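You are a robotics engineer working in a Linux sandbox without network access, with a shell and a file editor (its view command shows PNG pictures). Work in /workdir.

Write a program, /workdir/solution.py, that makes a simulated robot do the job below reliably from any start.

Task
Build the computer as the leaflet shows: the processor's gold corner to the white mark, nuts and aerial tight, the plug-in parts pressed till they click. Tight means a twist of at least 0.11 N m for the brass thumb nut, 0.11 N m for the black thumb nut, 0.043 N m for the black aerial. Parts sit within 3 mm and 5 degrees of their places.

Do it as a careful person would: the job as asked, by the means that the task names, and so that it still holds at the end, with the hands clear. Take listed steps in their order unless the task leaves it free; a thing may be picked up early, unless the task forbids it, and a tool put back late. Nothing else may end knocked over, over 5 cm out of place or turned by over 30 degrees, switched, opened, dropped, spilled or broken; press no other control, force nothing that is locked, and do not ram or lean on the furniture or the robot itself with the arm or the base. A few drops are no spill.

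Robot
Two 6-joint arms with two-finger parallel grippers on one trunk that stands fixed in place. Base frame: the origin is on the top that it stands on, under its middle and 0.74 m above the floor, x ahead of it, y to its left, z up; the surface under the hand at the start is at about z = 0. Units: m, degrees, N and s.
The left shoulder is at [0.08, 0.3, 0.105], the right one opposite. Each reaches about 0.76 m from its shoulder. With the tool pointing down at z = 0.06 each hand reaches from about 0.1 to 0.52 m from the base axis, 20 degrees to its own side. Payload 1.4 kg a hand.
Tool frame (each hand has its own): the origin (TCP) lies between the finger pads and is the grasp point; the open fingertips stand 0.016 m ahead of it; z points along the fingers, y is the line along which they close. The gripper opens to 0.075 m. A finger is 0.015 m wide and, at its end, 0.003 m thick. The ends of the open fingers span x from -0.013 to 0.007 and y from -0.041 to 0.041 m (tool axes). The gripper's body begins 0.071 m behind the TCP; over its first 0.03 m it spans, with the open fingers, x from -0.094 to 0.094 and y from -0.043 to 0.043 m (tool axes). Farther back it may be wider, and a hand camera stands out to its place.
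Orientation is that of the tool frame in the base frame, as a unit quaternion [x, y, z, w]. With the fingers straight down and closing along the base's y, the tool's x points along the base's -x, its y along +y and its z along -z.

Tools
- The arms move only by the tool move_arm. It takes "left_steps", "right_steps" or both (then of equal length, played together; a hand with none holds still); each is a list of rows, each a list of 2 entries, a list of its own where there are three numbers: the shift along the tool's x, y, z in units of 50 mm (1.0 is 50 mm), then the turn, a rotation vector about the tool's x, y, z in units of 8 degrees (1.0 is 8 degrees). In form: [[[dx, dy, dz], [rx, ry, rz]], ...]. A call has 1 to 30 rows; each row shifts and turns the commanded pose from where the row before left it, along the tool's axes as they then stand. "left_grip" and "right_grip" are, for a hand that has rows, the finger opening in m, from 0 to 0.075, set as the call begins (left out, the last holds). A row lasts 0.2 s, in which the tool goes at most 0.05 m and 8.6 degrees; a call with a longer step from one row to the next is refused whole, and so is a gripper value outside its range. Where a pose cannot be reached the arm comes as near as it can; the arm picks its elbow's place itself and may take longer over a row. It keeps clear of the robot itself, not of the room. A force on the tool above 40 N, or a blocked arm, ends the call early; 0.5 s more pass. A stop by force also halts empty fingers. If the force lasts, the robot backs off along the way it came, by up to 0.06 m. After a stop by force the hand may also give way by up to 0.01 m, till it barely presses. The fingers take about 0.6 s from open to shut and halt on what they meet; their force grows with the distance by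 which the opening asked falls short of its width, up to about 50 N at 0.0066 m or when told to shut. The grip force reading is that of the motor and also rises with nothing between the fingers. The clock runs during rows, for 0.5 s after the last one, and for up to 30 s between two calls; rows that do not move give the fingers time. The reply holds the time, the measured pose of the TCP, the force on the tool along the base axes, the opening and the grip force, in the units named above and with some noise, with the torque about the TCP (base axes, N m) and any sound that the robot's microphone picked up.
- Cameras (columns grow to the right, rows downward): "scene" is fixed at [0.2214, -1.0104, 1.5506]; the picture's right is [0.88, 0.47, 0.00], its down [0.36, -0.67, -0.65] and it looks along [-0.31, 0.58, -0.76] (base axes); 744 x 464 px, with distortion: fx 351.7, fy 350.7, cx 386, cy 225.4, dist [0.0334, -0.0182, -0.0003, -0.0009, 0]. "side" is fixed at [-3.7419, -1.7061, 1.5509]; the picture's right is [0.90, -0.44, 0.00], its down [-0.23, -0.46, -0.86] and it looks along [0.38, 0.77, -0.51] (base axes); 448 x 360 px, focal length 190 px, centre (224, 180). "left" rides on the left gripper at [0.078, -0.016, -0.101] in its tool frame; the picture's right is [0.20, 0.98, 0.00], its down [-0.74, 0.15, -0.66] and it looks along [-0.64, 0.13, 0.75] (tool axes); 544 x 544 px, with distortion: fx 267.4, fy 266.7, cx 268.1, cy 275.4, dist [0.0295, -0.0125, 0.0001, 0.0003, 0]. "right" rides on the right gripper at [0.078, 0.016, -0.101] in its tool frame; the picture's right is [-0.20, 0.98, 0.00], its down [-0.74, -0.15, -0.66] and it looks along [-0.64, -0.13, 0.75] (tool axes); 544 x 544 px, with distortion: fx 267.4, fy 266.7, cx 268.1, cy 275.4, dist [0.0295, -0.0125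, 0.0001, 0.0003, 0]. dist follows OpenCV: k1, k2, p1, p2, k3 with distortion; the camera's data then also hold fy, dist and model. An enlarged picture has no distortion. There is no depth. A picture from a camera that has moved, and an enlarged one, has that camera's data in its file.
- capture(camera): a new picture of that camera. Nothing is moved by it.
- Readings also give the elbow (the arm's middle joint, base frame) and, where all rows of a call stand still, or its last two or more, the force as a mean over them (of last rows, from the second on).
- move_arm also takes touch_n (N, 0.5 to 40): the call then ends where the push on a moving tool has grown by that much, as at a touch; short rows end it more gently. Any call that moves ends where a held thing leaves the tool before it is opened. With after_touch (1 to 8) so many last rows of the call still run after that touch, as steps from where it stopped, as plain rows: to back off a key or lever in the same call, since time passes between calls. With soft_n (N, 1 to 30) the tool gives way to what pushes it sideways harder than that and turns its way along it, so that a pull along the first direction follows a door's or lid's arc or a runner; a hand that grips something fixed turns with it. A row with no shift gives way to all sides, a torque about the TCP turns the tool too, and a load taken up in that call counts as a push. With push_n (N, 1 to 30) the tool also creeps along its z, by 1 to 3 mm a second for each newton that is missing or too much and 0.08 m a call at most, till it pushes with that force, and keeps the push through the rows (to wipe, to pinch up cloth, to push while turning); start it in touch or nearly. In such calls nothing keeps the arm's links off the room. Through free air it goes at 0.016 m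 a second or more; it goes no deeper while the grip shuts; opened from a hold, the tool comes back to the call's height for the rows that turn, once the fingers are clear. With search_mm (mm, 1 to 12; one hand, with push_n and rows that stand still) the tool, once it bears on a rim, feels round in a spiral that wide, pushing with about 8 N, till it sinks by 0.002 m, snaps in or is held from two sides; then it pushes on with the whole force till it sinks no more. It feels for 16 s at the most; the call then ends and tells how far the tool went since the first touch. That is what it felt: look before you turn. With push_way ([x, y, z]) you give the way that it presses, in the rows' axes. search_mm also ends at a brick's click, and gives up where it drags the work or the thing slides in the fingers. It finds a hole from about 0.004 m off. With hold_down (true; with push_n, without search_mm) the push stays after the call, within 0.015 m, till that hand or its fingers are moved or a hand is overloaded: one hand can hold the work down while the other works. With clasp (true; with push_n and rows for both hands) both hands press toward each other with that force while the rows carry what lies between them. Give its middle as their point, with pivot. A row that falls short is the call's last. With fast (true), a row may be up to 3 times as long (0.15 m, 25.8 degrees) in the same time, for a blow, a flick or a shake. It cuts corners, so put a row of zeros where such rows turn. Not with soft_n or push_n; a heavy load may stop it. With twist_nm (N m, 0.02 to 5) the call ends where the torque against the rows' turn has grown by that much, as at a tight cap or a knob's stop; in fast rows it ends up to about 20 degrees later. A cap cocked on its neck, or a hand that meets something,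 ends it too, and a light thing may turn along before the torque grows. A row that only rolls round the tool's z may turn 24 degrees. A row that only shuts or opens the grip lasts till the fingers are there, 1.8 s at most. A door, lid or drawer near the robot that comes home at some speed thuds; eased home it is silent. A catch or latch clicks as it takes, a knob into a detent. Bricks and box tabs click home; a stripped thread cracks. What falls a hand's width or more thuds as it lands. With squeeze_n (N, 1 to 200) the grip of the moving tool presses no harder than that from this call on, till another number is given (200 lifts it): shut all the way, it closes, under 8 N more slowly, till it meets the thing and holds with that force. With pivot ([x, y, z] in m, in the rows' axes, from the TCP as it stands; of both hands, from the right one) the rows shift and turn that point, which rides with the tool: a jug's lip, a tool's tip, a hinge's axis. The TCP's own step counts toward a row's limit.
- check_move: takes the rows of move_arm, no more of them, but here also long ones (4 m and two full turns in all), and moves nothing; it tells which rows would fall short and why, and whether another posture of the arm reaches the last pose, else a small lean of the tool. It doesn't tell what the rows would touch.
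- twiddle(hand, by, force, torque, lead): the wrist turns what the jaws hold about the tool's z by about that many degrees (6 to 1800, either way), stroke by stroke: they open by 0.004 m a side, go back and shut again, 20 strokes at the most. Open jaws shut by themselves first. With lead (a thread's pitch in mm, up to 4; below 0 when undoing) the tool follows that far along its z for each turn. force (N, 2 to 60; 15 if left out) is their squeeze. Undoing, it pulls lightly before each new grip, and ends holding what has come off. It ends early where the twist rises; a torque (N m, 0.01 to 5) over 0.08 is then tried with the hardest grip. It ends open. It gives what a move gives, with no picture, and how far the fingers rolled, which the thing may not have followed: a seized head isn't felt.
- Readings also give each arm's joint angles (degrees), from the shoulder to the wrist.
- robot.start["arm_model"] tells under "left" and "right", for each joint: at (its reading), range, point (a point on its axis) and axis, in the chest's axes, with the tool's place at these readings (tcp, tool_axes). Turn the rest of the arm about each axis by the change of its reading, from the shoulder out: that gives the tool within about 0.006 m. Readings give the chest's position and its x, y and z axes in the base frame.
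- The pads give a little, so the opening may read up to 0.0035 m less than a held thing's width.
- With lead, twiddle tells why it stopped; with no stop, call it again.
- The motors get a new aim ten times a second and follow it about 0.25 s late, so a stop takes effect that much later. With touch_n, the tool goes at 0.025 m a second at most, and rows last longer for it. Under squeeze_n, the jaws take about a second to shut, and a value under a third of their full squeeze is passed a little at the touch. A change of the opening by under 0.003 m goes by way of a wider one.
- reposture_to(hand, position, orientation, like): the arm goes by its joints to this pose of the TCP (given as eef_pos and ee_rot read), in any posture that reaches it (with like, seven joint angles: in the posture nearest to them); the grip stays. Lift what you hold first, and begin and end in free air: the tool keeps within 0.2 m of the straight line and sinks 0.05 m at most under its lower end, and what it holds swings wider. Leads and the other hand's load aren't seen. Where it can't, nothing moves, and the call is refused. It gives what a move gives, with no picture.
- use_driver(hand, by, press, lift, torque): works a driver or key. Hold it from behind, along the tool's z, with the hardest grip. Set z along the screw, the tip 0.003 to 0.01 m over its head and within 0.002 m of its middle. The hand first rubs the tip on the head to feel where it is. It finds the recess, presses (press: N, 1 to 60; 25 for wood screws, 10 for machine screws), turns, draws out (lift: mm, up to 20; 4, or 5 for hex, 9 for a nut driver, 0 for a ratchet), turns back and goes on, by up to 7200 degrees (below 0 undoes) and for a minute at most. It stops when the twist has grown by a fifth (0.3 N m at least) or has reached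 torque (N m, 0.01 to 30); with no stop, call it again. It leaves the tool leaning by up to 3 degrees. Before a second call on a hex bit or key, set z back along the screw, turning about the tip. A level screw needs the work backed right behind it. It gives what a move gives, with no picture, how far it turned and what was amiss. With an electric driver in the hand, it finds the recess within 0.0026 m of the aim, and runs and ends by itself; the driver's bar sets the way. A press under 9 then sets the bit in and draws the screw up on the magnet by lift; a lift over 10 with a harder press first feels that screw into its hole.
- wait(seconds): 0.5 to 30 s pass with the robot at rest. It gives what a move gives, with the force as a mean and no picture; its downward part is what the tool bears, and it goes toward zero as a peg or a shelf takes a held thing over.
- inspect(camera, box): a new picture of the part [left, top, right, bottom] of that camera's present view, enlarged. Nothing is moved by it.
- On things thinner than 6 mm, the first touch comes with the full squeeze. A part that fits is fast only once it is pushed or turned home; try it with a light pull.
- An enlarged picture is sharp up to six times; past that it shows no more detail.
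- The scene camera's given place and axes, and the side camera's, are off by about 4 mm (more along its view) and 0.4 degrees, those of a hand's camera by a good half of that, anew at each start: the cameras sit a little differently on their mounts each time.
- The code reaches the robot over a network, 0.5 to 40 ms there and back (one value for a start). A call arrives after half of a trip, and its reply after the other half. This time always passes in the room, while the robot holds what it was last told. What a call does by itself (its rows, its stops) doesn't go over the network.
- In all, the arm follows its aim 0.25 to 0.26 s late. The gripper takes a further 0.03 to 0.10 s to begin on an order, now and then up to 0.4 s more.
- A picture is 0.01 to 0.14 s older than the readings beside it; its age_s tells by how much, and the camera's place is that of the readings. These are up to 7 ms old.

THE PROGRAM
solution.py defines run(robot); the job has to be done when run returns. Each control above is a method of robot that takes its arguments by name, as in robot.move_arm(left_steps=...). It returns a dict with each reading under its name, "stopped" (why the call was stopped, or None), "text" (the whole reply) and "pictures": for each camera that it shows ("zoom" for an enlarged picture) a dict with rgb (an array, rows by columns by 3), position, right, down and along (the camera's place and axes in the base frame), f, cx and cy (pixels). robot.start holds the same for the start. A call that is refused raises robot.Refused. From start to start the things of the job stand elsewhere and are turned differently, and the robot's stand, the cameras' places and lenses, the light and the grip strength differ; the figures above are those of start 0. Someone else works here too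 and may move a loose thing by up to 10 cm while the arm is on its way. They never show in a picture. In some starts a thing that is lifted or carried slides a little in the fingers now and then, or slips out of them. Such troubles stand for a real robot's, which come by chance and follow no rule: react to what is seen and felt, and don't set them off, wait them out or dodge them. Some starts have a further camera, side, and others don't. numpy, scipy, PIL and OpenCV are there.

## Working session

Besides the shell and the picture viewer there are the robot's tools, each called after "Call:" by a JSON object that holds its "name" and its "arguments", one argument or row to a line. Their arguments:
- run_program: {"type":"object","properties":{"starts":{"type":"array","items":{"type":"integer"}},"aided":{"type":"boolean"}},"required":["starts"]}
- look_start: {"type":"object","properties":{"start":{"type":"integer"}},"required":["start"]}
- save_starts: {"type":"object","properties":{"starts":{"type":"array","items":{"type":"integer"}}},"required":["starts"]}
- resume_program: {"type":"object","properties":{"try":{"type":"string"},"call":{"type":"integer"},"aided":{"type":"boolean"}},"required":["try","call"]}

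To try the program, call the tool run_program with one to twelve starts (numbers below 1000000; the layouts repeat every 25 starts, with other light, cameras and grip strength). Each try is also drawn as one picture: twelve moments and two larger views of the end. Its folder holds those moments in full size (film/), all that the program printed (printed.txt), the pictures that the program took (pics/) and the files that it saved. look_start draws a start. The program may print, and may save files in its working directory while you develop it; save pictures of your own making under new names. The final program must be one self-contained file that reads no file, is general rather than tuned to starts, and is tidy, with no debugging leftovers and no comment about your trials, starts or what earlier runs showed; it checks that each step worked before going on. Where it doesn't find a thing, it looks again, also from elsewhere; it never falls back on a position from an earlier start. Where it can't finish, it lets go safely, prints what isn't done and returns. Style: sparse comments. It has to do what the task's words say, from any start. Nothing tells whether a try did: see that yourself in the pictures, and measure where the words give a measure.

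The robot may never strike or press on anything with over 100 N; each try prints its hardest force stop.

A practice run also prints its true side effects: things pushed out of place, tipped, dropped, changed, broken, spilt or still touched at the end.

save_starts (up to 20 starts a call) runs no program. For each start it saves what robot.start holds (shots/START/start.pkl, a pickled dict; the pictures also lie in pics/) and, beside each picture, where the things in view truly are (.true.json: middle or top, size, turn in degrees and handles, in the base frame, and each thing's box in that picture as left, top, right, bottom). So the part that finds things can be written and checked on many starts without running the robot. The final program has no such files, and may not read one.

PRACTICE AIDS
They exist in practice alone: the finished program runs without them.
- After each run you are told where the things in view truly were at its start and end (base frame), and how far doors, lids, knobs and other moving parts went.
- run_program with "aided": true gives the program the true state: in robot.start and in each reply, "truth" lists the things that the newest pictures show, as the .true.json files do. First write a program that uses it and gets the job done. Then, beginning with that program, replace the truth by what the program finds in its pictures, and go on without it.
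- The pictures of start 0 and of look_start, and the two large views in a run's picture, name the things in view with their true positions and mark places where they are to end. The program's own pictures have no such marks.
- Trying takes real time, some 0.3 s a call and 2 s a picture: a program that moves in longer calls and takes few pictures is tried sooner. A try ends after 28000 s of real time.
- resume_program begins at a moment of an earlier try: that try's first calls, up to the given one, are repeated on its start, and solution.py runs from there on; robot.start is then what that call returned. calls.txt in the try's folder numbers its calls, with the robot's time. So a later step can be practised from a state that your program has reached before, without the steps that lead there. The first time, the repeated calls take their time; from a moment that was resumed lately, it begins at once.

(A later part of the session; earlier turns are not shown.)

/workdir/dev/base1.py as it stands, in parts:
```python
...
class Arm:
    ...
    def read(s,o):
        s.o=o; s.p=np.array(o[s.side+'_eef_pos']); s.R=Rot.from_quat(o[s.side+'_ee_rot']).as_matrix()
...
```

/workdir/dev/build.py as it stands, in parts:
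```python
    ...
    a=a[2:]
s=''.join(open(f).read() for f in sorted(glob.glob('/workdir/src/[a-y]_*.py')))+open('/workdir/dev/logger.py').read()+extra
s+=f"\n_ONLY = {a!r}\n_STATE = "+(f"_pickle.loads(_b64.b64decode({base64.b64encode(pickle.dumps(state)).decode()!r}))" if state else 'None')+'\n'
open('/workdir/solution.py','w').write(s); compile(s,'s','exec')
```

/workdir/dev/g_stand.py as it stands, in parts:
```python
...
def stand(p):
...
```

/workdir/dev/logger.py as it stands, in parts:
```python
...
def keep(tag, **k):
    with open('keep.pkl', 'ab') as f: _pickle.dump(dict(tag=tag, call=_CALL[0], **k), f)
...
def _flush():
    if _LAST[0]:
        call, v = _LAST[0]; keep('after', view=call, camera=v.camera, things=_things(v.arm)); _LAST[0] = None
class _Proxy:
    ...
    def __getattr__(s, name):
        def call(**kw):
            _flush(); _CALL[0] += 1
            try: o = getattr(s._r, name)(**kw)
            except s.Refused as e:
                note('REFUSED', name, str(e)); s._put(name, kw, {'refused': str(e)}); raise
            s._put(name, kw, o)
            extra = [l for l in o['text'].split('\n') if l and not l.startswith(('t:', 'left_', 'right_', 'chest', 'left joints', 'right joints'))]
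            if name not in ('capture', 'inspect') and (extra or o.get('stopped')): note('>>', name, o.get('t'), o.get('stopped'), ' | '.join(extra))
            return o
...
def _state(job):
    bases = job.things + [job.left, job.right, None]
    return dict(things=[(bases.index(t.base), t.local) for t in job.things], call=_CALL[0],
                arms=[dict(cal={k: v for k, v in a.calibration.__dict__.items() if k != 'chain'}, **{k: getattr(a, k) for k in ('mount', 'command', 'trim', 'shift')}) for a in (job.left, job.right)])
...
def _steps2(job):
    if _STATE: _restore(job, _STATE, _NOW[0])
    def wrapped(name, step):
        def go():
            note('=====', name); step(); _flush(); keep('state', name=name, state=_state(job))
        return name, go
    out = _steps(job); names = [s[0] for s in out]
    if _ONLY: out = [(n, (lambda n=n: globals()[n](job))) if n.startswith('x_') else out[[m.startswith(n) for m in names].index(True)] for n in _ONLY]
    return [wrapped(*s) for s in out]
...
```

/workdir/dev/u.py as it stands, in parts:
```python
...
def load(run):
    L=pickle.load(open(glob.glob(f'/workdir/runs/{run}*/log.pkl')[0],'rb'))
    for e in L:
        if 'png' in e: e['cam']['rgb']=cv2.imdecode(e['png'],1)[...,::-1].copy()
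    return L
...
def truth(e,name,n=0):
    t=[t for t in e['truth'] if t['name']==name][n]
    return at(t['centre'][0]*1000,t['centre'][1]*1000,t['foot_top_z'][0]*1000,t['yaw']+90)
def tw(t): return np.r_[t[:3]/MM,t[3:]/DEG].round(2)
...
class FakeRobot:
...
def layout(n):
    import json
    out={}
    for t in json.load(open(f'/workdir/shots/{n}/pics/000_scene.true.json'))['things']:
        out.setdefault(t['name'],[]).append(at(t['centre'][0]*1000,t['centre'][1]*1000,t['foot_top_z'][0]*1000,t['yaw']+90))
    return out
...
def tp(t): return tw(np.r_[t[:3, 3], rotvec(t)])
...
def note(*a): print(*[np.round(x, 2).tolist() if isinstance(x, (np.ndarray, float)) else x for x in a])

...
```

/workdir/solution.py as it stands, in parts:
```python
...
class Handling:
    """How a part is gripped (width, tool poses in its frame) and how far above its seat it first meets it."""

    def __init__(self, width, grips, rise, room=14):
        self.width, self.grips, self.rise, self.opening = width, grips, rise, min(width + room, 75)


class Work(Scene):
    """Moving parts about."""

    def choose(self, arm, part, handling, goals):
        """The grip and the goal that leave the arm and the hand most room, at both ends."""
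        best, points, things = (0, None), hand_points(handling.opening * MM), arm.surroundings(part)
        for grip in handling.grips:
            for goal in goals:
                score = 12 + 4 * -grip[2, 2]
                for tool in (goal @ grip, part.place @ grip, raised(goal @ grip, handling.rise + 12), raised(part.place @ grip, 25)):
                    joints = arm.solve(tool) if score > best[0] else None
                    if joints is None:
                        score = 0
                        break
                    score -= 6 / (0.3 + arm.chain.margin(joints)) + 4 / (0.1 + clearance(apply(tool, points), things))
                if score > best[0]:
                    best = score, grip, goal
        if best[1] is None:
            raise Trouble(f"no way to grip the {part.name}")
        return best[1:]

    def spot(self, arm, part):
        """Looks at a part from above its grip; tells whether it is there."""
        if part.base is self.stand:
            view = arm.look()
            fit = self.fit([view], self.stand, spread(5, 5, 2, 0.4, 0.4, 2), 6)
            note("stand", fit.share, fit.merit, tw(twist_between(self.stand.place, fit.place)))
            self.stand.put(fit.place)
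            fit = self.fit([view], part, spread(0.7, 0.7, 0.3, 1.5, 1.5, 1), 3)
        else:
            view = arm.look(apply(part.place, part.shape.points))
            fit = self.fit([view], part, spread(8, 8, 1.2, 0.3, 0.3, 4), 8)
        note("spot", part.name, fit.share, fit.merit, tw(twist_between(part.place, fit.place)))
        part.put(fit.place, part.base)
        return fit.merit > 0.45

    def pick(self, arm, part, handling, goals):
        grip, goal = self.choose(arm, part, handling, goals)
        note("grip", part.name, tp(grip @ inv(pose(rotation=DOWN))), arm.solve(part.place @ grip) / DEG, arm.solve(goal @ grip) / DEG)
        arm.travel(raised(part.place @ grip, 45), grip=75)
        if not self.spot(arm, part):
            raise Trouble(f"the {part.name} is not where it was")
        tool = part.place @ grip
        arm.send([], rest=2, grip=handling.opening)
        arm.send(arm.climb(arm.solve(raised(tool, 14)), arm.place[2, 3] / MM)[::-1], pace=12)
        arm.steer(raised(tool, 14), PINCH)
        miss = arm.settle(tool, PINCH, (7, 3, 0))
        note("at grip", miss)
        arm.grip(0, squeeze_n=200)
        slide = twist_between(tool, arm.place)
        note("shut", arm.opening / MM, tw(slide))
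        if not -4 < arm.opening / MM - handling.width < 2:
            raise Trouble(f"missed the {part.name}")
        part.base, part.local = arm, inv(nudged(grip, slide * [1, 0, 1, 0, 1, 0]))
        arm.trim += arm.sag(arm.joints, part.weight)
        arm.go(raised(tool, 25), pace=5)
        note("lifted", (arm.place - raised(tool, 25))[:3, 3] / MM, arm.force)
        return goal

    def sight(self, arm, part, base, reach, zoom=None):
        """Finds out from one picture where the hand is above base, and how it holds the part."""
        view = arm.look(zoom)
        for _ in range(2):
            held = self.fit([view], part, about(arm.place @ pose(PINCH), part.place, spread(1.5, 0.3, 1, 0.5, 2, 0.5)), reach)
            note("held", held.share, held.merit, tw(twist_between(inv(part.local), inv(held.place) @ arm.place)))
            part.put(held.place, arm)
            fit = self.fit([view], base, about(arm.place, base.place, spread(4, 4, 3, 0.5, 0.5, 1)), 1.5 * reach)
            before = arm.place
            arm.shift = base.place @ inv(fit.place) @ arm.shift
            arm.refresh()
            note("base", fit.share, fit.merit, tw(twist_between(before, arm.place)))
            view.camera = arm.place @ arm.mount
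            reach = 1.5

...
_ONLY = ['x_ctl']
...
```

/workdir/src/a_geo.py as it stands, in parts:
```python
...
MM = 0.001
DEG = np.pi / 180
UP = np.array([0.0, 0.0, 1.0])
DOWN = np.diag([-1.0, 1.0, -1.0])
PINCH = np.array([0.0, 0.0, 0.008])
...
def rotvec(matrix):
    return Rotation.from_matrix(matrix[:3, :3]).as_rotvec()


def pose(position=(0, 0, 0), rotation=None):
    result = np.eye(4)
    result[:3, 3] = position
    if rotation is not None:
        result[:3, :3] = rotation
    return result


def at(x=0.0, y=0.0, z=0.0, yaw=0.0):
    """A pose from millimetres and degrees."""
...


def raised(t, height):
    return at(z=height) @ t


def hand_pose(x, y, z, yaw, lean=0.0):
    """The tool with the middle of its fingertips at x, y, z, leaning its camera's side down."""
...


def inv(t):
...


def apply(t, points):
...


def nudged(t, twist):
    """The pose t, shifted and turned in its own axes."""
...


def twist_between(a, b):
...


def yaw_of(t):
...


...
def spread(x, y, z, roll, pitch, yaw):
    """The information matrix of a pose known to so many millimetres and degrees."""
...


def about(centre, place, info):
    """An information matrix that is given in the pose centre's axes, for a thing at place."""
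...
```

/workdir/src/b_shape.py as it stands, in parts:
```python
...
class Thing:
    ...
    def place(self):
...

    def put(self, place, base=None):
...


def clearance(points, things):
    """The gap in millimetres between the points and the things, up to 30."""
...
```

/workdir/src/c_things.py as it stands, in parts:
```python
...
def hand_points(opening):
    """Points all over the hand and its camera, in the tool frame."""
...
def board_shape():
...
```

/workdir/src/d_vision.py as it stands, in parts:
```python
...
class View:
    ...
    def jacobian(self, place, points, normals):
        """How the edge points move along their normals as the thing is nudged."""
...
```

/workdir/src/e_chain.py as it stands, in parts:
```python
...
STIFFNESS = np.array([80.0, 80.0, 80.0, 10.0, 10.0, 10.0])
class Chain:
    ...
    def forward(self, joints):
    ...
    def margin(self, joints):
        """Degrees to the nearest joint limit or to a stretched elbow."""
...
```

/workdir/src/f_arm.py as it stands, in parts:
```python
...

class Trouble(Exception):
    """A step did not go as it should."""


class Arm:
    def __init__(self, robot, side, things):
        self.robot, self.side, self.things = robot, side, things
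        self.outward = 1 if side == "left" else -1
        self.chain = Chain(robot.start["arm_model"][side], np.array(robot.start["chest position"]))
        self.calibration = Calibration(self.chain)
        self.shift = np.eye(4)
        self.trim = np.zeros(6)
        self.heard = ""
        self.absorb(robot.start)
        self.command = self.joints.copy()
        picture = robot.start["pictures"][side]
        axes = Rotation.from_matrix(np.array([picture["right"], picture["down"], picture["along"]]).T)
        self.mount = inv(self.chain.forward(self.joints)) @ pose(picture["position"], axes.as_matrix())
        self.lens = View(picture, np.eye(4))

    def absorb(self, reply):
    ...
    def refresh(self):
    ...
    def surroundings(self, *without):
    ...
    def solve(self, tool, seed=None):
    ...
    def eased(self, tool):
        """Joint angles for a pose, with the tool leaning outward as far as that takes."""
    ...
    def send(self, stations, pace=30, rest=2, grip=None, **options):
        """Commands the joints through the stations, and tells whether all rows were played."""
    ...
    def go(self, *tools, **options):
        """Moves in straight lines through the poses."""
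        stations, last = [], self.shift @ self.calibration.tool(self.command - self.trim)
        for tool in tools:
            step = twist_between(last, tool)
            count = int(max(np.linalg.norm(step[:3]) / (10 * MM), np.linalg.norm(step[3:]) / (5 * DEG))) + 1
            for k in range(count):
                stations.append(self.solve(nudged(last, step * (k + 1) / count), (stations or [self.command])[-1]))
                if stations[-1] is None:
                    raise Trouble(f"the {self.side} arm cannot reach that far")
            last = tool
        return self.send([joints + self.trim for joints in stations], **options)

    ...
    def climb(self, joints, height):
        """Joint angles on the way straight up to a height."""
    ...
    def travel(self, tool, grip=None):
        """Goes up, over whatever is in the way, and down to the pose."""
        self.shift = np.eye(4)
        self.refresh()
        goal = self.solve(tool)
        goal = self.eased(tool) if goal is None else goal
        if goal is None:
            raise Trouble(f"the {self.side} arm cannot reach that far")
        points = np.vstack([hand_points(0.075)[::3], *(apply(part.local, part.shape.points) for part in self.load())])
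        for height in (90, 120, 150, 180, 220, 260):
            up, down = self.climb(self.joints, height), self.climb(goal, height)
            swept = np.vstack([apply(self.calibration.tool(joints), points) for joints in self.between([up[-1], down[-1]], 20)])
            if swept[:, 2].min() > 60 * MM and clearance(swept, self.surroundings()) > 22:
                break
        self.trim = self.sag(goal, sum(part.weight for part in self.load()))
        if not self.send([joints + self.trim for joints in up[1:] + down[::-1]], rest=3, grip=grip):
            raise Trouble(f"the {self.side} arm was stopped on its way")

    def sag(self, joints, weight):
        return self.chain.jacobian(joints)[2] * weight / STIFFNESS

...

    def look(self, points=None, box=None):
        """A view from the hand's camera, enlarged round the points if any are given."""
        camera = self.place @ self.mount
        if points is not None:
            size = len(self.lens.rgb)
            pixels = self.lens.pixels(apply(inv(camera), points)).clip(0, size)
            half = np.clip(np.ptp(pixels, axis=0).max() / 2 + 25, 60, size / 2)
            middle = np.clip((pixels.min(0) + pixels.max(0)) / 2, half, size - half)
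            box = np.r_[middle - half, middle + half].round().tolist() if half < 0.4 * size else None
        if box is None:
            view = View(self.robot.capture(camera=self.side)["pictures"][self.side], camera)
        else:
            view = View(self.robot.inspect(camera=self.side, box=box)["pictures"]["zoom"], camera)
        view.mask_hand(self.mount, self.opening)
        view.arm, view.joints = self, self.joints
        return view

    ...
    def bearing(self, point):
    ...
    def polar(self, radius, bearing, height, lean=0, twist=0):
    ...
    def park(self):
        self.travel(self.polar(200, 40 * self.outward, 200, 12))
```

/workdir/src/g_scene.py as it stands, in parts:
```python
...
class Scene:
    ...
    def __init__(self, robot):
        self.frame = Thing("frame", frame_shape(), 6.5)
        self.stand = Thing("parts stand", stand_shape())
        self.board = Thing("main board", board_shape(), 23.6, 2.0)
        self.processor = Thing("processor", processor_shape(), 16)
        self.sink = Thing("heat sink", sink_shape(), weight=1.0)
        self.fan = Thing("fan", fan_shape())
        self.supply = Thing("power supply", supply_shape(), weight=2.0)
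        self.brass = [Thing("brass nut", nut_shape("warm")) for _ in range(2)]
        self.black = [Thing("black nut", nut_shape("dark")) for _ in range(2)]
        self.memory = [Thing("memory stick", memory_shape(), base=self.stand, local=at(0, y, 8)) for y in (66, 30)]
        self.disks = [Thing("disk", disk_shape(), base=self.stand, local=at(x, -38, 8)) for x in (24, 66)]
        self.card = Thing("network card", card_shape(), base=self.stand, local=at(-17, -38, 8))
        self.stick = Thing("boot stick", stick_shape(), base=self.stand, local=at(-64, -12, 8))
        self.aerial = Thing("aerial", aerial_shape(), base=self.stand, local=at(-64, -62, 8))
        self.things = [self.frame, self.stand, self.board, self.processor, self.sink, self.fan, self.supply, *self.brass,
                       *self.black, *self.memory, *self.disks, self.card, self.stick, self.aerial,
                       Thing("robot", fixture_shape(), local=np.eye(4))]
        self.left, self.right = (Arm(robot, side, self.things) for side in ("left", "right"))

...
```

```bash
cd /workdir && python - <<'E'
import re
p='src/f_arm.py'; s=open(p).read()
a=s.index('    def sag(self'); b=s.index('    def look(self')
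s=s[:a]+'''    def strain(self, joints, force, point):
        """The offsets of the joints' commands that exert an upward force at a point in the tool's axes."""
        lever = self.chain.forward(joints)[:3, :3] @ point
        return self.chain.jacobian(joints).T @ np.r_[UP, np.cross(lever, UP)] * force / STIFFNESS

    def sag(self, joints):
        return sum((self.strain(joints, part.weight, part.local[:3, 3]) for part in self.load()), np.zeros(6))

    def steer(self, tool, point, free=True):
        """Trims the command so that a point in the tool's axes comes to rest where it would with the tool at this pose."""
        miss = apply(tool, point) - apply(self.place, point)
        turn = rotvec(tool[:3, :3] @ self.place[:3, :3].T)
        turn -= turn.clip(-SLACK, SLACK)
        wanted = np.r_[miss * [1, 1, free] - np.cross(turn, self.place[:3, :3] @ point), turn]
        self.trim = self.trim + 0.7 * np.linalg.solve(self.chain.jacobian(self.joints), wanted)
        return miss / MM

    def settle(self, tool, point, heights, free=True):
        """Comes down to a pose in small steps, which keeps the joints' friction on one side; tells if nothing held it up."""
        for height in heights:
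            if not self.go(raised(tool, height), pace=6, rest=1):
                raise Trouble(f"the {self.side} arm was stopped on its way down")
            miss = self.steer(raised(tool, height), point, free)
            note("  settle", height, -miss, -rotvec(tool[:3, :3] @ self.place[:3, :3].T) / DEG, self.force)
            if not free and miss[2] < -2.5:
                return False
        return True

    def above(self, tool, point):
        return (apply(self.place, point) - apply(tool, point))[2] / MM

    def press(self, tool, point, force):
        """Pushes straight down at a point in the tool's axes; returns how far that stays above its place."""
        joints = self.solve(raised(tool, self.above(tool, point)), self.joints)
        self.send([joints + self.trim + self.strain(joints, -force, point)], pace=4, rest=1)
        note("  press", force, (apply(self.place, point) - apply(tool, point)) / MM, -rotvec(tool[:3, :3] @ self.place[:3, :3].T) / DEG, self.force)
        return self.above(tool, point)

'''+s[b:]
s=s.replace("self.trim = self.sag(goal, sum(part.weight for part in self.load()))","self.trim = self.sag(goal) + self.strain(goal, -DRAG, PINCH)\n        self.parked = False")
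s=s.replace('''class Trouble(Exception):''','''SLACK = np.array([0.6, 0.6, 0.08]) * DEG
DRAG = 1.0


class Trouble(Exception):''')
s=s.replace('''        self.heard = ""
''','''        self.heard = ""
        self.parked = False
''')
s=s.replace('''        self.travel(self.polar(200, 40 * self.outward, 200, 12))
''','''        if not self.parked:
            self.travel(self.polar(200, 40 * self.outward, 200, 12))
        self.parked = True
''')
open(p,'w').write(s)
p='src/g_scene.py'; s=open(p).read()
s=s.replace('board_shape(), 23.6, 2.0)','board_shape(), 23.6, 2.5)')
open(p,'w').write(s)
p='dev/build.py'; s=open(p).read()
s=s.replace('''s+=f"\\n_ONLY = {a!r}''','''if a and '=' in a[0]:
    a={(tuple(pickle.load(open(f'/workdir/shots/{n}/start.pkl','rb'))['pictures']['scene']['position'])[0] if n else None):x.split('=')[1].split(',') for x in a for n in x.split('=')[0].split(',')}
    a={(round(float(k),4) if k else k):v for k,v in a.items()}
s+=f"\\n_ONLY = {a!r}''')
open(p,'w').write(s)
p='dev/logger.py'; s=open(p).read()
s=s.replace('''            note('=====', name); step(); _flush(); keep('state', name=name, state=_state(job))''','''            note('=====', name, job.left.robot.last.get('t'))
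            try: step()
            except Trouble as e:
                note('TROUBLE', str(e)); print(name, 'TROUBLE', e)
                for a in (job.left, job.right):
                    if a.load() or name == 'main board': raise
            _flush(); keep('state', name=name, state=_state(job))''')
s=s.replace('''    if _ONLY: out = [(n, (lambda n=n: globals()[n](job))) if n.startswith('x_') else out[[m.startswith(n) for m in names].index(True)] for n in _ONLY]''',
'''    only = _ONLY.get(round(float(job.left.robot.start['pictures']['scene']['position'][0]), 4), _ONLY.get(None)) if isinstance(_ONLY, dict) else _ONLY
    if only: out = [(n, (lambda n=n: globals()[n](job))) if n.startswith('x_') else out[[n in m for m in names].index(True)] for n in only]''')
s=s.replace("'left joints', 'right joints'))]","'left joints', 'right joints'))]")
open(p,'w').write(s)
E
cat > src/h_work.py <<'E'


# ---------------------------------------------------------------- picking and placing

FEEL = [(0, 0), (0, 0)] + [(radius * np.cos(angle), radius * np.sin(angle))
                           for radius, count in ((1.0, 6), (2.0, 10)) for angle in np.arange(count) * 2 * np.pi / count]


class Handling:
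    """How a part is gripped (width, tool poses in its frame) and how far above its seat it first meets it."""

    def __init__(self, width, grips, rise, room=14, lift=20, depth=3.0):
        self.width, self.grips, self.rise, self.opening = width, grips, rise, min(width + room, 75)
        self.lift, self.depth = lift, depth


class Work(Scene):
    """Moving parts about."""

    def choose(self, arm, part, handling, goals):
        """The grip and the goal that leave the arm and the hand most room, at both ends."""
        best, points, things = (-50, None), hand_points(handling.opening * MM), arm.surroundings(part)
        for grip in handling.grips:
            for goal in goals:
                score = -8 * grip[2, 2]
                for tool in (goal @ grip, part.place @ grip, raised(goal @ grip, handling.rise + 12),
                             raised(part.place @ grip, handling.lift + 5)):
                    joints = arm.solve(tool) if score > best[0] else None
                    if joints is None:
                        score = -np.inf
                        break
                    score -= 4 / (0.1 + arm.chain.margin(joints)) + 4 / (0.3 + clearance(apply(tool, points), things))
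                if score > best[0]:
                    best = score, grip, goal
        if best[1] is None:
            raise Trouble(f"no way to grip the {part.name}")
        note("choose", part.name, best[0], tp(best[1] @ pose(PINCH) @ inv(pose(rotation=DOWN))), [round(clearance(apply(t @ best[1], points), things), 1) for t in (part.place, best[2])], arm.solve(part.place @ best[1]) / DEG, arm.solve(best[2] @ best[1]) / DEG)
        return best[1:]

    def spot(self, arm, part):
        """Looks at a part from above its grip; tells whether it is there."""
        if part.base is self.stand:
            view = arm.look()
            fit = self.fit([view], self.stand, spread(5, 5, 2, 0.4, 0.4, 2), 6)
            note("stand", fit.share, fit.merit, tw(twist_between(self.stand.place, fit.place)))
            self.stand.put(fit.place)
            fit = self.fit([view], part, spread(0.7, 0.7, 0.3, 1.5, 1.5, 1), 3)
        else:
            view = arm.look(apply(part.place, part.shape.points))
            fit = self.fit([view], part, spread(8, 8, 1.2, 0.3, 0.3, 4), 8)
        note("spot", part.name, fit.share, fit.merit, tw(twist_between(part.place, fit.place)))
        part.put(fit.place, part.base)
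        return fit.merit > 0.35

    def pick(self, arm, part, handling, goals):
        (self.right if arm is self.left else self.left).park()
        grip, goal = self.choose(arm, part, handling, goals)
        arm.travel(raised(part.place @ grip, 45), grip=75)
        if not self.spot(arm, part):
            raise Trouble(f"the {part.name} is not where it was")
        tool = part.place @ grip
        top = part.shape.points[:, 2].max() / MM - apply(grip, PINCH)[2] / MM + 8
        arm.send([joints + arm.trim for joints in arm.climb(arm.eased(raised(tool, top + 10)), arm.place[2, 3] / MM - 5)[::-1]], pace=12, grip=handling.opening)
        arm.settle(tool, PINCH, [height for height in (top + 7, top + 4, top + 1, top / 2, 1, 0) if arm.solve(raised(tool, height + 3)) is not None])
        arm.grip(0, squeeze_n=200)
        slide = twist_between(tool, arm.place)
        note("shut", arm.opening / MM, tw(slide))
        if not -4 < arm.opening / MM - handling.width < 2:
            raise Trouble(f"missed the {part.name}")
        part.base, part.local = arm, inv(nudged(grip, slide * [1, 0, 1, 0, 1, 0]))
        arm.trim += arm.sag(arm.joints) + arm.strain(arm.joints, 2 * DRAG, PINCH)
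        arm.settle(tool, part.local[:3, 3], np.array([0.15, 0.5, 1]) * handling.lift)
        return goal

    def sight(self, arm, part, base, reach, zoom=None):
        """Finds out from one picture where the hand is above base, and how it holds the part."""
        view = arm.look(zoom)
        for _ in range(2):
            held = self.fit([view], part, about(arm.place @ pose(PINCH), part.place, spread(1.5, 0.3, 1, 0.5, 2, 0.5)), reach)
            note("held", held.share, held.merit, tw(twist_between(inv(part.local), inv(held.place) @ arm.place)))
            part.put(held.place, arm)
            fit = self.fit([view], base, about(arm.place, base.place, spread(3, 3, 2, 0.4, 0.4, 1)), 1.5 * reach)
            before = arm.place
            arm.shift = base.place @ inv(fit.place) @ arm.shift
            arm.refresh()
            note("base", fit.share, fit.merit, tw(twist_between(before, arm.place)))
            view.camera = arm.place @ arm.mount
            reach = 1.5

    def insert(self, arm, part, handling, base, goal):
        """Brings a held part to its seat and feels it into the mouth of that."""
        rise = handling.rise
        arm.travel(raised(goal @ inv(part.local), rise + 14))
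        self.sight(arm, part, base, 4)
        for count, offset in enumerate(FEEL):
            aim = at(*offset) @ goal
            arm.settle(aim @ inv(part.local), part.local[:3, 3], rise + np.array([9, 7, 5.5]))
            if count % 4 < 2:
                self.sight(arm, part, base, 1.5)
            tool, point = aim @ inv(part.local), part.local[:3, 3]
            arm.settle(tool, point, rise + np.array([4, 3.2, 2.4, 1.6]))
            arm.settle(tool, point, rise + np.array([0.8, 0, -1, -2.5, -4]), free=False)
            for force in (1.5, 3):
                if arm.above(tool, point) > rise - handling.depth:
                    arm.press(tool, point, force)
            if arm.above(tool, point) < rise - handling.depth:
                return tool, point
            note("MISSED", offset)
            arm.go(raised(tool, rise + 12), pace=6, rest=0)
        raise Trouble(f"the {part.name} does not go in")

    def release(self, arm, part, handling, base):
        part.put(part.place, base)
        arm.trim = np.zeros(6)
        arm.send([arm.joints], pace=8, rest=0)
        arm.grip(handling.opening)
        arm.trim = arm.strain(arm.joints, DRAG, PINCH)
        arm.send([joints + arm.trim for joints in arm.climb(arm.joints, arm.place[2, 3] / MM + 40)[1:]], pace=10)

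    def check(self, arm, part, base, goal):
        view = arm.look()
        fit = self.fit([view], base, about(arm.place, base.place, spread(4, 4, 3, 0.5, 0.5, 1)), 5)
        arm.shift = base.place @ inv(fit.place) @ arm.shift
        arm.refresh()
        view.camera = arm.place @ arm.mount
        seen = self.fit([view], part, spread(2, 2, 2, 2, 2, 2), 3)
        part.put(seen.place, base)
        note("check", part.name, fit.merit, seen.merit, tw(twist_between(goal, part.place)))
        truth(self, part.name.split()[0])

    def mount(self, arm, part, handling, base, seats, click=False):
        goal = self.pick(arm, part, handling, [base.place @ seat for seat in seats])
        tool, point = self.insert(arm, part, handling, base, goal)
        arm.heard = ""
        arm.settle(tool, point, np.arange(handling.rise - 7, -3, -3), free=False)
        for force in (3, 6, 10, 15, 20, 25, 30) if click else (3, 6):
            arm.press(tool, point, force)
            if "click" in arm.heard:
                break
        arm.press(tool, point, 1)
        self.sight(arm, part, base, 2)
        note("seated", tw(twist_between(goal, part.place)))
        self.release(arm, part, handling, base)
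        self.check(arm, part, base, goal)
E
cat > src/j_job.py <<'E'


# ---------------------------------------------------------------- the job

def grips(x, y, z, yaws, leans):
    return [hand_pose(x, y, z, yaw, lean) for lean in leans for yaw in yaws]


class Job(Work):
    def fit_board(self):
        self.mount(self.left, self.board, Handling(23.7, grips(72, 8, 14, [-90], [0]), 14.5, 10), self.frame, [at(0, 55, 11.1)])

    def fit_processor(self):
        handling = Handling(38, grips(0, 0, 7.7, (0, 180), (0, 4)), 2.5, 10, depth=1.2)
        self.mount(self.left, self.processor, handling, self.board, [at(0, 28, 5.3)])

    def fit_sink(self):
        handling = Handling(56, grips(0, 0, 22, (0, 180), (0, 8, 16)), 16.5)
        self.mount(self.left, self.sink, handling, self.board, [at(0, 28, 9.3, yaw) for yaw in (0, 180)])

    def fit_supply(self):
        handling = Handling(54.5, grips(0, 0, 34, (0, 180), (0, 8, 16)), 10.5)
        self.mount(self.right, self.supply, handling, self.frame, [at(42, -98)])

    def fit_fan(self):
        handling = Handling(55.7, grips(0, 0, 10.5, (0, 90, 180, 270), (0, 8)), 9, 10)
        self.mount(self.left, self.fan, handling, self.sink, [at(0, 0, 30, yaw) for yaw in (0, 90, 180, 270)])

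    def fit_memory(self):
        handling = Handling(6.2, grips(0, 0, 29, [0], (0, 8, 16, 24)), 6, 10, 26, 1.5)
        for part, y in zip(self.memory, (-30, -55)):
            self.mount(self.right, part, handling, self.board, [at(3.2, y)], True)

    def fit_disks(self):
        handling = Handling(70, grips(0, 0, 70, [0], (20, 27, 34)), 23.3, lift=24)
        for part, x in zip(self.disks, (-42, -80)):
            self.mount(self.right, part, handling, self.frame, [at(x, -98)], True)

    def fit_card(self):
        handling = Handling(9.7, grips(-4.05, 0, 50, [90], (10, 16, 22, 28)), 9.15, 10, 18, 2)
        self.mount(self.right, self.card, handling, self.board, [at(-76, 8)], True)

    def fit_stick(self):
        handling = Handling(17, grips(0, 0, 42, [0], (30, 36, 42)), 9.3, 10, 16, 2)
        self.mount(self.right, self.stick, handling, self.board, [at(72, 30, 23.5)], True)

    def steps(self):
        return [("survey", self.survey), ("main board", self.fit_board), ("processor", self.fit_processor),
                ("heat sink", self.fit_sink), ("power supply", self.fit_supply), ("fan", self.fit_fan),
                ("memory", self.fit_memory), ("disks", self.fit_disks), ("network card", self.fit_card),
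                ("boot stick", self.fit_stick)]


def run(robot):
    job = Job(robot)
    for name, step in job.steps():
        step()
E
cat >> dev/u.py <<'E'
def staged(n,cls=None):
    job=(cls or Job)(FakeRobot(n)); L=layout(n)
    def P(name,k=0,z=None):
        p=L[name][k].copy()
        if z is not None: p[2,3]=z*MM
        return p
    for t,name in ((job.frame,'computer frame'),(job.board,'main board'),(job.processor,'processor'),(job.sink,'heat sink'),(job.fan,'cooling fan'),(job.supply,'power supply')):
        if name in L: t.put(P(name,0,t.height))
    for ts,name in ((job.brass,'brass thumb nut'),(job.black,'black thumb nut')):
        for k,t in enumerate(ts):
            if k<len(L.get(name,[])): t.put(P(name,k))
    m=max(L['memory stick'],key=lambda p:p[1,3]); job.stand.put(m@at(0,-66,-8))
    return job
E
./py <<'E'
import time
for n in (0,4,7):
    job=staged(n); t=time.time()
    def mount(arm,part,handling,base,seats,click=False):
        try: g,goal=job.choose(arm,part,handling,[base.place@s for s in seats]); part.put(goal,base)
        except Exception as e: print(part.name,e); part.put(base.place@seats[0],base)
    job.mount=mount
    for name,step in job.steps()[1:]: step()
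    print(time.time()-t)
E
```

```text
main board matmul: Input operand 0 does not have enough dimensions (has 0, gufunc core with signature (n?,k),(k,m?)->(n?,m?) requires 1)Traceback (most recent call last):
  File "/workdir/dev/_tmp3823.py", line 6, in mount
    try: g,goal=job.choose(arm,part,handling,[base.place@s for s in seats]); part.put(goal,base)
                                              ~~~~~~~~~~^~
ValueError: matmul: Input operand 0 does not have enough dimensions (has 0, gufunc core with signature (n?,k),(k,m?)->(n?,m?) requires 1)

During handling of the above exception, another exception occurred:

Traceback (most recent call last):
  File "/workdir/dev/_tmp3823.py", line 9, in <module>
    for name,step in job.steps()[1:]: step()
                                      ~~~~^^
  File "/workdir/src/j_job.py", line 11, in fit_board
    self.mount(self.left, self.board, Handling(23.7, grips(72, 8, 14, [-90], [0]), 14.5, 10), self.frame, [at(0, 55, 11.1)])
    ~~~~~~~~~~^^^^^^^^^^^^^^^^^^^^^^^^^^^^^^^^^^^^^^^^^^^^^^^^^^^^^^^^^^^^^^^^^^^^^^^^^^^^^^^^^^^^^^^^^^^^^^^^^^^^^^^^^^^^^^
  File "/workdir/dev/_tmp3823.py", line 7, in mount
    except Exception as e: print(part.name,e); part.put(base.place@seats[0],base)
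                                                        ~~~~~~~~~~^~~~~~~~~
ValueError: matmul: Input operand 0 does not have enough dimensions (has 0, gufunc core with signature (n?,k),(k,m?)->(n?,m?) requires 1)
```

```bash
cd /workdir && python - <<'E'
p='dev/u.py'; s=open(p).read()
s=s.replace("    m=max(L['memory stick']","    job.frame.put(at(350,0,6.5))\n    m=max(L['memory stick']")
open(p,'w').write(s)
E
cat > dev/t_choose.py <<'E'
from u import *
import time,sys
for n in map(int,sys.argv[1:]):
    job=staged(n); t=time.time()
    def mount(arm,part,handling,base,seats,click=False):
        try: g,goal=job.choose(arm,part,handling,[base.place@s for s in seats]); part.put(goal,base)
        except Exception as e: print(part.name,e); part.put(base.place@seats[0],base)
    job.mount=mount
    for name,step in job.steps()[1:]: step()
    print(time.time()-t)
E
cd dev && python t_choose.py 0 4 7
```

```text
choose main board 5.87 [72.0, 8.0, 14.0, 0.0, 0.0, -90.0] [30.0, 17.9] [7.73, 41.02, 67.18, 72.69, 89.86, -81.27] [37.61, 45.52, 60.48, 74.69, 89.39, -52.4]
choose processor 5.22 [0.0, 0.0, 7.7, 0.0, -4.0, 0.0] [30.0, 2.1] [-38.43, 11.46, 112.73, 53.04, 92.65, 30.47] [33.77, 27.24, 89.8, 60.37, 91.66, 33.73]
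choose heat sink 6.78 [0.0, 0.0, 22.0, 12.56, -0.0, 179.56] [30.0, 21.9] [64.07, -10.01, 134.06, 51.0, 83.08, -48.58] [34.78, 23.18, 91.08, 59.88, 93.98, 34.57]
choose power supply 6.59 [0.0, 0.0, 34.0, 0.0, -8.0, 0.0] [28.8, 15.6] [23.78, -17.16, 136.77, 61.66, 81.61, -93.26] [29.69, 29.56, 83.77, 60.49, 93.46, 29.5]
choose fan 6.16 [0.0, 0.0, 10.5, 0.0, -8.0, 0.0] [27.5, 5.3] [-8.91, -11.02, 138.26, 45.71, 89.19, -6.87] [34.75, 22.58, 87.67, 63.88, 93.98, 34.54]
choose memory stick 4.81 [0.0, 0.0, 29.0, 0.0, -8.0, 0.0] [2.2, 11.5] [15.71, 23.57, 93.54, 56.17, 92.29, 18.57] [45.84, 41.01, 63.71, 70.29, 95.02, 45.62]
choose memory stick 2.56 [0.0, 0.0, 29.0, 0.0, -16.0, 0.0] [0.8, 8.4] [11.39, 14.31, 106.24, 44.81, 93.74, 13.9] [45.91, 30.23, 81.06, 58.06, 100.71, 44.92]
choose disk 6.39 [0.0, 0.0, 70.0, 0.0, -20.0, 0.0] [17.1, 30.0] [-0.03, 11.61, 100.66, 48.66, 91.02, 2.79] [40.87, 4.28, 108.62, 52.41, 102.3, 39.29]
choose disk 6.27 [0.0, 0.0, 70.0, 0.0, -20.0, 0.0] [30.0, 13.7] [-0.35, 20.76, 88.92, 51.25, 90.91, 2.49] [45.95, -1.42, 114.27, 53.58, 103.53, 44.35]
choose network card 6.14 [-4.05, 0.0, 50.0, 7.85, -7.85, 89.75] [12.0, 15.3] [2.53, 11.81, 103.89, 64.23, 80.0, -84.39] [60.41, 34.12, 69.84, 67.71, 84.22, -29.09]
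choose boot stick 4.83 [0.0, 0.0, 42.0, 0.0, -36.0, 0.0] [15.7, 22.9] [8.83, -19.62, 140.68, 24.42, 96.8, 9.7] [52.19, 44.69, 53.02, 58.96, 116.95, 46.55]
1.0439832210540771
choose main board 6.08 [72.0, 8.0, 14.0, 0.0, 0.0, -90.0] [30.0, 17.9] [9.06, 33.21, 79.95, 67.74, 89.85, -80.94] [37.6, 45.55, 60.5, 74.65, 89.4, -52.4]
choose processor 5.11 [0.0, 0.0, 7.7, 0.0, 0.0, 0.0] [30.0, 2.1] [-31.05, 14.87, 109.23, 56.65, 90.52, 93.96] [32.79, 30.59, 85.39, 64.77, 89.46, 32.79]
choose heat sink 6.69 [0.0, 0.0, 22.0, 12.56, -0.0, 179.56] [24.1, 21.9] [25.2, -23.52, 143.65, 54.25, 84.8, -36.49] [34.77, 23.2, 91.11, 59.83, 93.99, 34.57]
power supply matmul: Input operand 0 does not have enough dimensions (has 0, gufunc core with signature (n?,k),(k,m?)->(n?,m?) requires 1)
choose fan 6.16 [0.0, 0.0, 10.5, 6.28, -6.28, 89.84] [30.0, 5.3] [-30.23, -13.46, 139.88, 51.05, 97.8, 65.54] [34.74, 22.59, 87.71, 63.84, 93.99, 34.54]
choose memory stick 4.8 [0.0, 0.0, 29.0, 0.0, -8.0, 0.0] [2.2, 11.5] [12.18, 26.3, 89.68, 57.19, 91.88, 15.07] [45.83, 41.02, 63.74, 70.27, 95.02, 45.62]
choose memory stick 2.55 [0.0, 0.0, 29.0, 0.0, -16.0, 0.0] [0.8, 8.4] [7.7, 17.3, 102.47, 45.39, 92.81, 10.33] [45.91, 30.23, 81.09, 58.03, 100.72, 44.92]
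choose disk 6.38 [0.0, 0.0, 70.0, 0.0, -20.0, 0.0] [17.1, 30.0] [-3.16, 15.62, 95.72, 49.56, 90.0, -0.16] [40.87, 4.29, 108.65, 52.37, 102.3, 39.29]
choose disk 6.24 [0.0, 0.0, 70.0, 0.0, -20.0, 0.0] [30.0, 13.7] [-3.14, 24.99, 83.04, 52.88, 90.01, -0.15] [45.94, -1.41, 114.31, 53.54, 103.53, 44.34]
choose network card 6.11 [-4.05, 0.0, 50.0, 7.85, -7.85, 89.75] [12.0, 15.3] [-0.96, 15.78, 98.99, 65.77, 80.02, -87.93] [60.41, 34.14, 69.84, 67.69, 84.22, -29.08]
choose boot stick 4.84 [0.0, 0.0, 42.0, 0.0, -36.0, 0.0] [15.7, 22.9] [3.22, -15.63, 138.19, 22.51, 93.61, 5.07] [52.19, 44.69, 53.06, 58.93, 116.95, 46.56]
0.7915089130401611
choose main board 6.07 [72.0, 8.0, 14.0, 0.0, 0.0, -90.0] [30.0, 17.9] [7.77, 34.16, 78.48, 68.24, 89.87, -80.23] [37.58, 45.57, 60.5, 74.61, 89.39, -52.43]
choose processor 5.12 [0.0, 0.0, 7.7, 0.0, -4.0, 0.0] [30.0, 2.1] [-23.75, 30.66, 86.44, 62.69, 94.27, 75.21] [33.72, 27.31, 89.79, 60.29, 91.67, 33.69]
choose heat sink 6.07 [0.0, 0.0, 22.0, 0.0, 0.0, 180.0] [9.2, 22.6] [34.66, -15.7, 139.75, 56.67, 89.43, -25.35] [32.73, 29.91, 82.25, 68.57, 89.46, 32.72]
choose power supply 6.66 [0.0, 0.0, 34.0, 0.0, -8.0, 0.0] [30.0, 15.6] [27.01, -15.58, 135.76, 57.71, 82.08, -68.77] [29.67, 29.63, 83.74, 60.44, 93.46, 29.5]
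choose fan 6.14 [0.0, 0.0, 10.5, 0.0, -8.0, 0.0] [30.0, 5.3] [-21.73, -20.73, 144.87, 50.51, 85.27, -39.49] [34.7, 22.65, 87.68, 63.8, 93.98, 34.5]
choose memory stick 4.83 [0.0, 0.0, 29.0, 0.0, -8.0, 0.0] [2.2, 11.5] [11.58, 20.67, 97.7, 54.54, 89.05, -5.33] [45.82, 41.07, 63.69, 70.25, 95.02, 45.61]
choose memory stick 2.56 [0.0, 0.0, 29.0, 0.0, -16.0, 0.0] [0.8, 8.4] [5.27, 14.63, 105.95, 44.63, 86.7, -11.25] [45.89, 30.28, 81.05, 58.0, 100.71, 44.91]
choose disk 6.36 [0.0, 0.0, 70.0, 0.0, -20.0, 0.0] [17.1, 30.0] [-4.5, 18.68, 91.65, 51.86, 82.88, -20.33] [40.85, 4.34, 108.63, 52.33, 102.3, 39.28]
choose disk 6.22 [0.0, 0.0, 70.0, 0.0, -20.0, 0.0] [30.0, 13.7] [-2.39, 27.58, 79.2, 55.17, 83.52, -18.31] [45.92, -1.37, 114.3, 53.5, 103.53, 44.33]
choose network card 5.33 [-4.05, 0.0, 50.0, 7.85, -7.85, 89.75] [12.0, 15.3] [-4.11, 18.91, 94.97, 70.65, 80.75, -111.39] [60.38, 34.19, 69.81, 67.67, 84.22, -29.11]
choose boot stick 4.86 [0.0, 0.0, 42.0, 0.0, -36.0, 0.0] [15.7, 22.9] [-10.61, -11.95, 135.0, 25.09, 74.35, -23.03] [52.17, 44.73, 53.03, 58.9, 116.94, 46.54]
0.706244707107544
```

```bash
cd /workdir && python - <<'E'
p='src/f_arm.py'; s=open(p).read()
s=s.replace('''        if not self.send([joints + self.trim for joints in up[1:] + down[::-1]], rest=3, grip=grip):
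            raise Trouble(f"the {self.side} arm was stopped on its way")
''','''        legs = [(up[1:], 0, None), (down[::-1], 3, grip)] if grip and up[1:] else [(up[1:] + down[::-1], 3, grip)]
        for stations, rest, opening in legs:
            if not self.send([joints + self.trim for joints in stations], rest=rest, grip=opening):
                raise Trouble(f"the {self.side} arm was stopped on its way")
''')
s=s.replace("np.linalg.norm(step[3:]) / (5 * DEG)","np.linalg.norm(step[3:]) / (6.8 * DEG)")
open(p,'w').write(s)
p='src/h_work.py'; s=open(p).read()
s=s.replace("arm.travel(raised(part.place @ grip, 45), grip=75)","arm.travel(raised(part.place @ grip, max(45, top + 15)), grip=handling.opening)")
l="        top = part.shape.points[:, 2].max() / MM - apply(grip, PINCH)[2] / MM + 8\n"
s=s.replace(l,'').replace("        arm.travel(raised(part.place @ grip, max",l+"        arm.travel(raised(part.place @ grip, max")
s=s.replace("[::-1]], pace=12, grip=handling.opening)","[::-1]], pace=12, rest=0)")
open(p,'w').write(s)
p='src/j_job.py'; s=open(p).read()
s=s.replace("grips(0, 0, 29, [0], (0, 8, 16, 24))","grips(0, 0, 29, [0], (8, 16, 24)) + grips(-12, 0, 29, [0], (24, 32))")
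open(p,'w').write(s)
E
cat > dev/x_nut.py <<'E'

def _zoom(job, arm, part):
    arm.look(apply(part.place, part.shape.points * 2))
    truth(job, 'brass')

def x_nutB(job):
    arm, part = job.right, job.brass[0]
    part.put(at(*part.place[:3, 3] / MM, arm.bearing(part.place[:3, 3])))
    h = Handling(21.2, grips(0, 0, 14.5, (0, 40, -40, 80, -80), [10]), 14, 12, depth=1)
    seat = job.board.place @ at(77, -77)
    job.pick(arm, part, h, [seat @ at(yaw=y) for y in range(0, 360, 40)])
    goal = seat @ at(yaw=95 - yaw_of(inv(part.local)))
    arm.travel(raised(goal @ inv(part.local), 28))
    job.sight(arm, part, job.board, 4)
    arm.settle(goal @ inv(part.local), part.local[:3, 3], 14 + np.array([9, 7, 5.5]))
    job.sight(arm, part, job.board, 1.5)
    _zoom(job, arm, part)
    tool, point = goal @ inv(part.local), part.local[:3, 3]
    arm.settle(tool, point, 14 + np.array([4, 3.2, 2.4, 1.6]))
    arm.settle(tool, point, 14 + np.array([0.8, 0, -1, -2.5, -4, -6, -8, -10, -12]), free=False)
    for f in (1.5, 3, 3): z = arm.press(tool, point, f)
    _zoom(job, arm, part)
    grip = inv(part.local)
    for k in range(12):
        arm.grip(0, squeeze_n=12)
        ok = arm.go(*[goal @ at(z=z - 3, yaw=-a) @ grip for a in np.arange(0, 131, 6.5)], twist_nm=0.08)
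        z = arm.above(tool, point)
        note('stroke', k, ok, tp(inv(goal) @ part.place), arm.force, arm.torque * 1000)
        if not ok: break
        arm.grip(31, squeeze_n=200)
        arm.go(*[goal @ at(z=z, yaw=-a) @ grip for a in np.arange(130, -1, -6.5)], rest=1)
        arm.steer(raised(tool, z), point)
        arm.settle(tool, point, [z])
        if k % 2 == 0: _zoom(job, arm, part)
    part.put(part.place, job.board)
    for tq in (0.15, 0.25, 0.4, 0.7):
        arm.grip(31, squeeze_n=200)
        a0 = -yaw_of(inv(goal) @ arm.place @ inv(grip))
        arm.go(*[goal @ at(z=z, yaw=-a) @ grip for a in np.linspace(a0, 50, 12)], rest=1)
        arm.steer(goal @ at(z=z, yaw=-50) @ grip, point)
        arm.settle(goal @ at(yaw=-50) @ grip, point, [z])
        arm.grip(0, squeeze_n=200)
        note('before', tp(inv(goal) @ arm.place @ inv(grip)), arm.force, arm.torque * 1000)
        ok = arm.go(*[goal @ at(z=z, yaw=-a) @ grip for a in np.arange(51, 78, 1)], twist_nm=tq)
        note('tighten', tq, ok, tp(inv(goal) @ arm.place @ inv(grip)), arm.force, arm.torque * 1000)
    job.release(arm, part, h, job.board)
    _zoom(job, arm, part)

def x_nutA(job):
    arm, part = job.right, job.brass[1]
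    part.put(at(*part.place[:3, 3] / MM, arm.bearing(part.place[:3, 3])))
    h = Handling(21.2, grips(0, 0, 14.5, (0, 40, -40, 80, -80), [0]), 14, 12, depth=1)
    goal = job.pick(arm, part, h, [at(205, 0, 0, y) for y in range(0, 360, 40)])
    tool, point = goal @ inv(part.local), part.local[:3, 3]
    arm.travel(raised(tool, 14))
    arm.settle(tool, point, (10, 7, 5, 3))
    arm.settle(tool, point, (1.5, 0, -2, -4), free=False)
    job.release(arm, part, h, None)
    arm = job.left
    part.put(at(*part.place[:2, 3] / MM, 0, arm.bearing(part.place[:3, 3])))
    seat = job.board.place @ at(-77, 77)
    job.pick(arm, part, h, [seat @ at(yaw=y) for y in range(0, 360, 40)])
    goal = seat @ at(yaw=-20 - yaw_of(inv(part.local)))
    arm.travel(raised(goal @ inv(part.local), 28))
    job.sight(arm, part, job.board, 4)
    arm.settle(goal @ inv(part.local), part.local[:3, 3], 14 + np.array([9, 7, 5.5]))
    job.sight(arm, part, job.board, 1.5)
    _zoom(job, arm, part)
    tool, point = goal @ inv(part.local), part.local[:3, 3]
    arm.settle(tool, point, 14 + np.array([4, 3.2, 2.4, 1.6]))
    arm.settle(tool, point, 14 + np.array([0.8, 0, -1, -2.5, -4, -6, -8, -10, -12]), free=False)
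    for f in (1.5, 3, 3): z = arm.press(tool, point, f)
    _zoom(job, arm, part)
    for k, tq in enumerate((0.15, 0.15, 0.15, 0.15, 0.25, 0.4)):
        r = arm.robot.twiddle(hand='left', by=400, force=15, torque=tq, lead=2)
        arm.absorb(r)
        note('twiddle', k, tp(inv(goal) @ part.place), arm.force, arm.torque * 1000, arm.opening / MM)
        _zoom(job, arm, part)
    arm.command = arm.joints.copy()
    job.release(arm, part, h, job.board)
    _zoom(job, arm, part)
E
cd dev && python t_choose.py 0 | grep memory; cd .. && python dev/build.py --x dev/x_nut.py 0=survey,board,proc,sink,fan 2=survey,board,memory 3=survey,board,card,boot 5=survey,board,x_nutB 6=survey,board,x_nutA 7=survey,power,disks
```

```text
choose memory stick 4.81 [0.0, 0.0, 29.0, 0.0, -8.0, 0.0] [2.2, 11.5] [15.71, 23.57, 93.54, 56.17, 92.29, 18.57] [45.84, 41.01, 63.71, 70.29, 95.02, 45.62]
choose memory stick 2.56 [0.0, 0.0, 29.0, 0.0, -16.0, 0.0] [0.8, 8.4] [11.39, 14.31, 106.24, 44.81, 93.74, 13.9] [45.91, 30.23, 81.06, 58.06, 100.71, 44.92]
```

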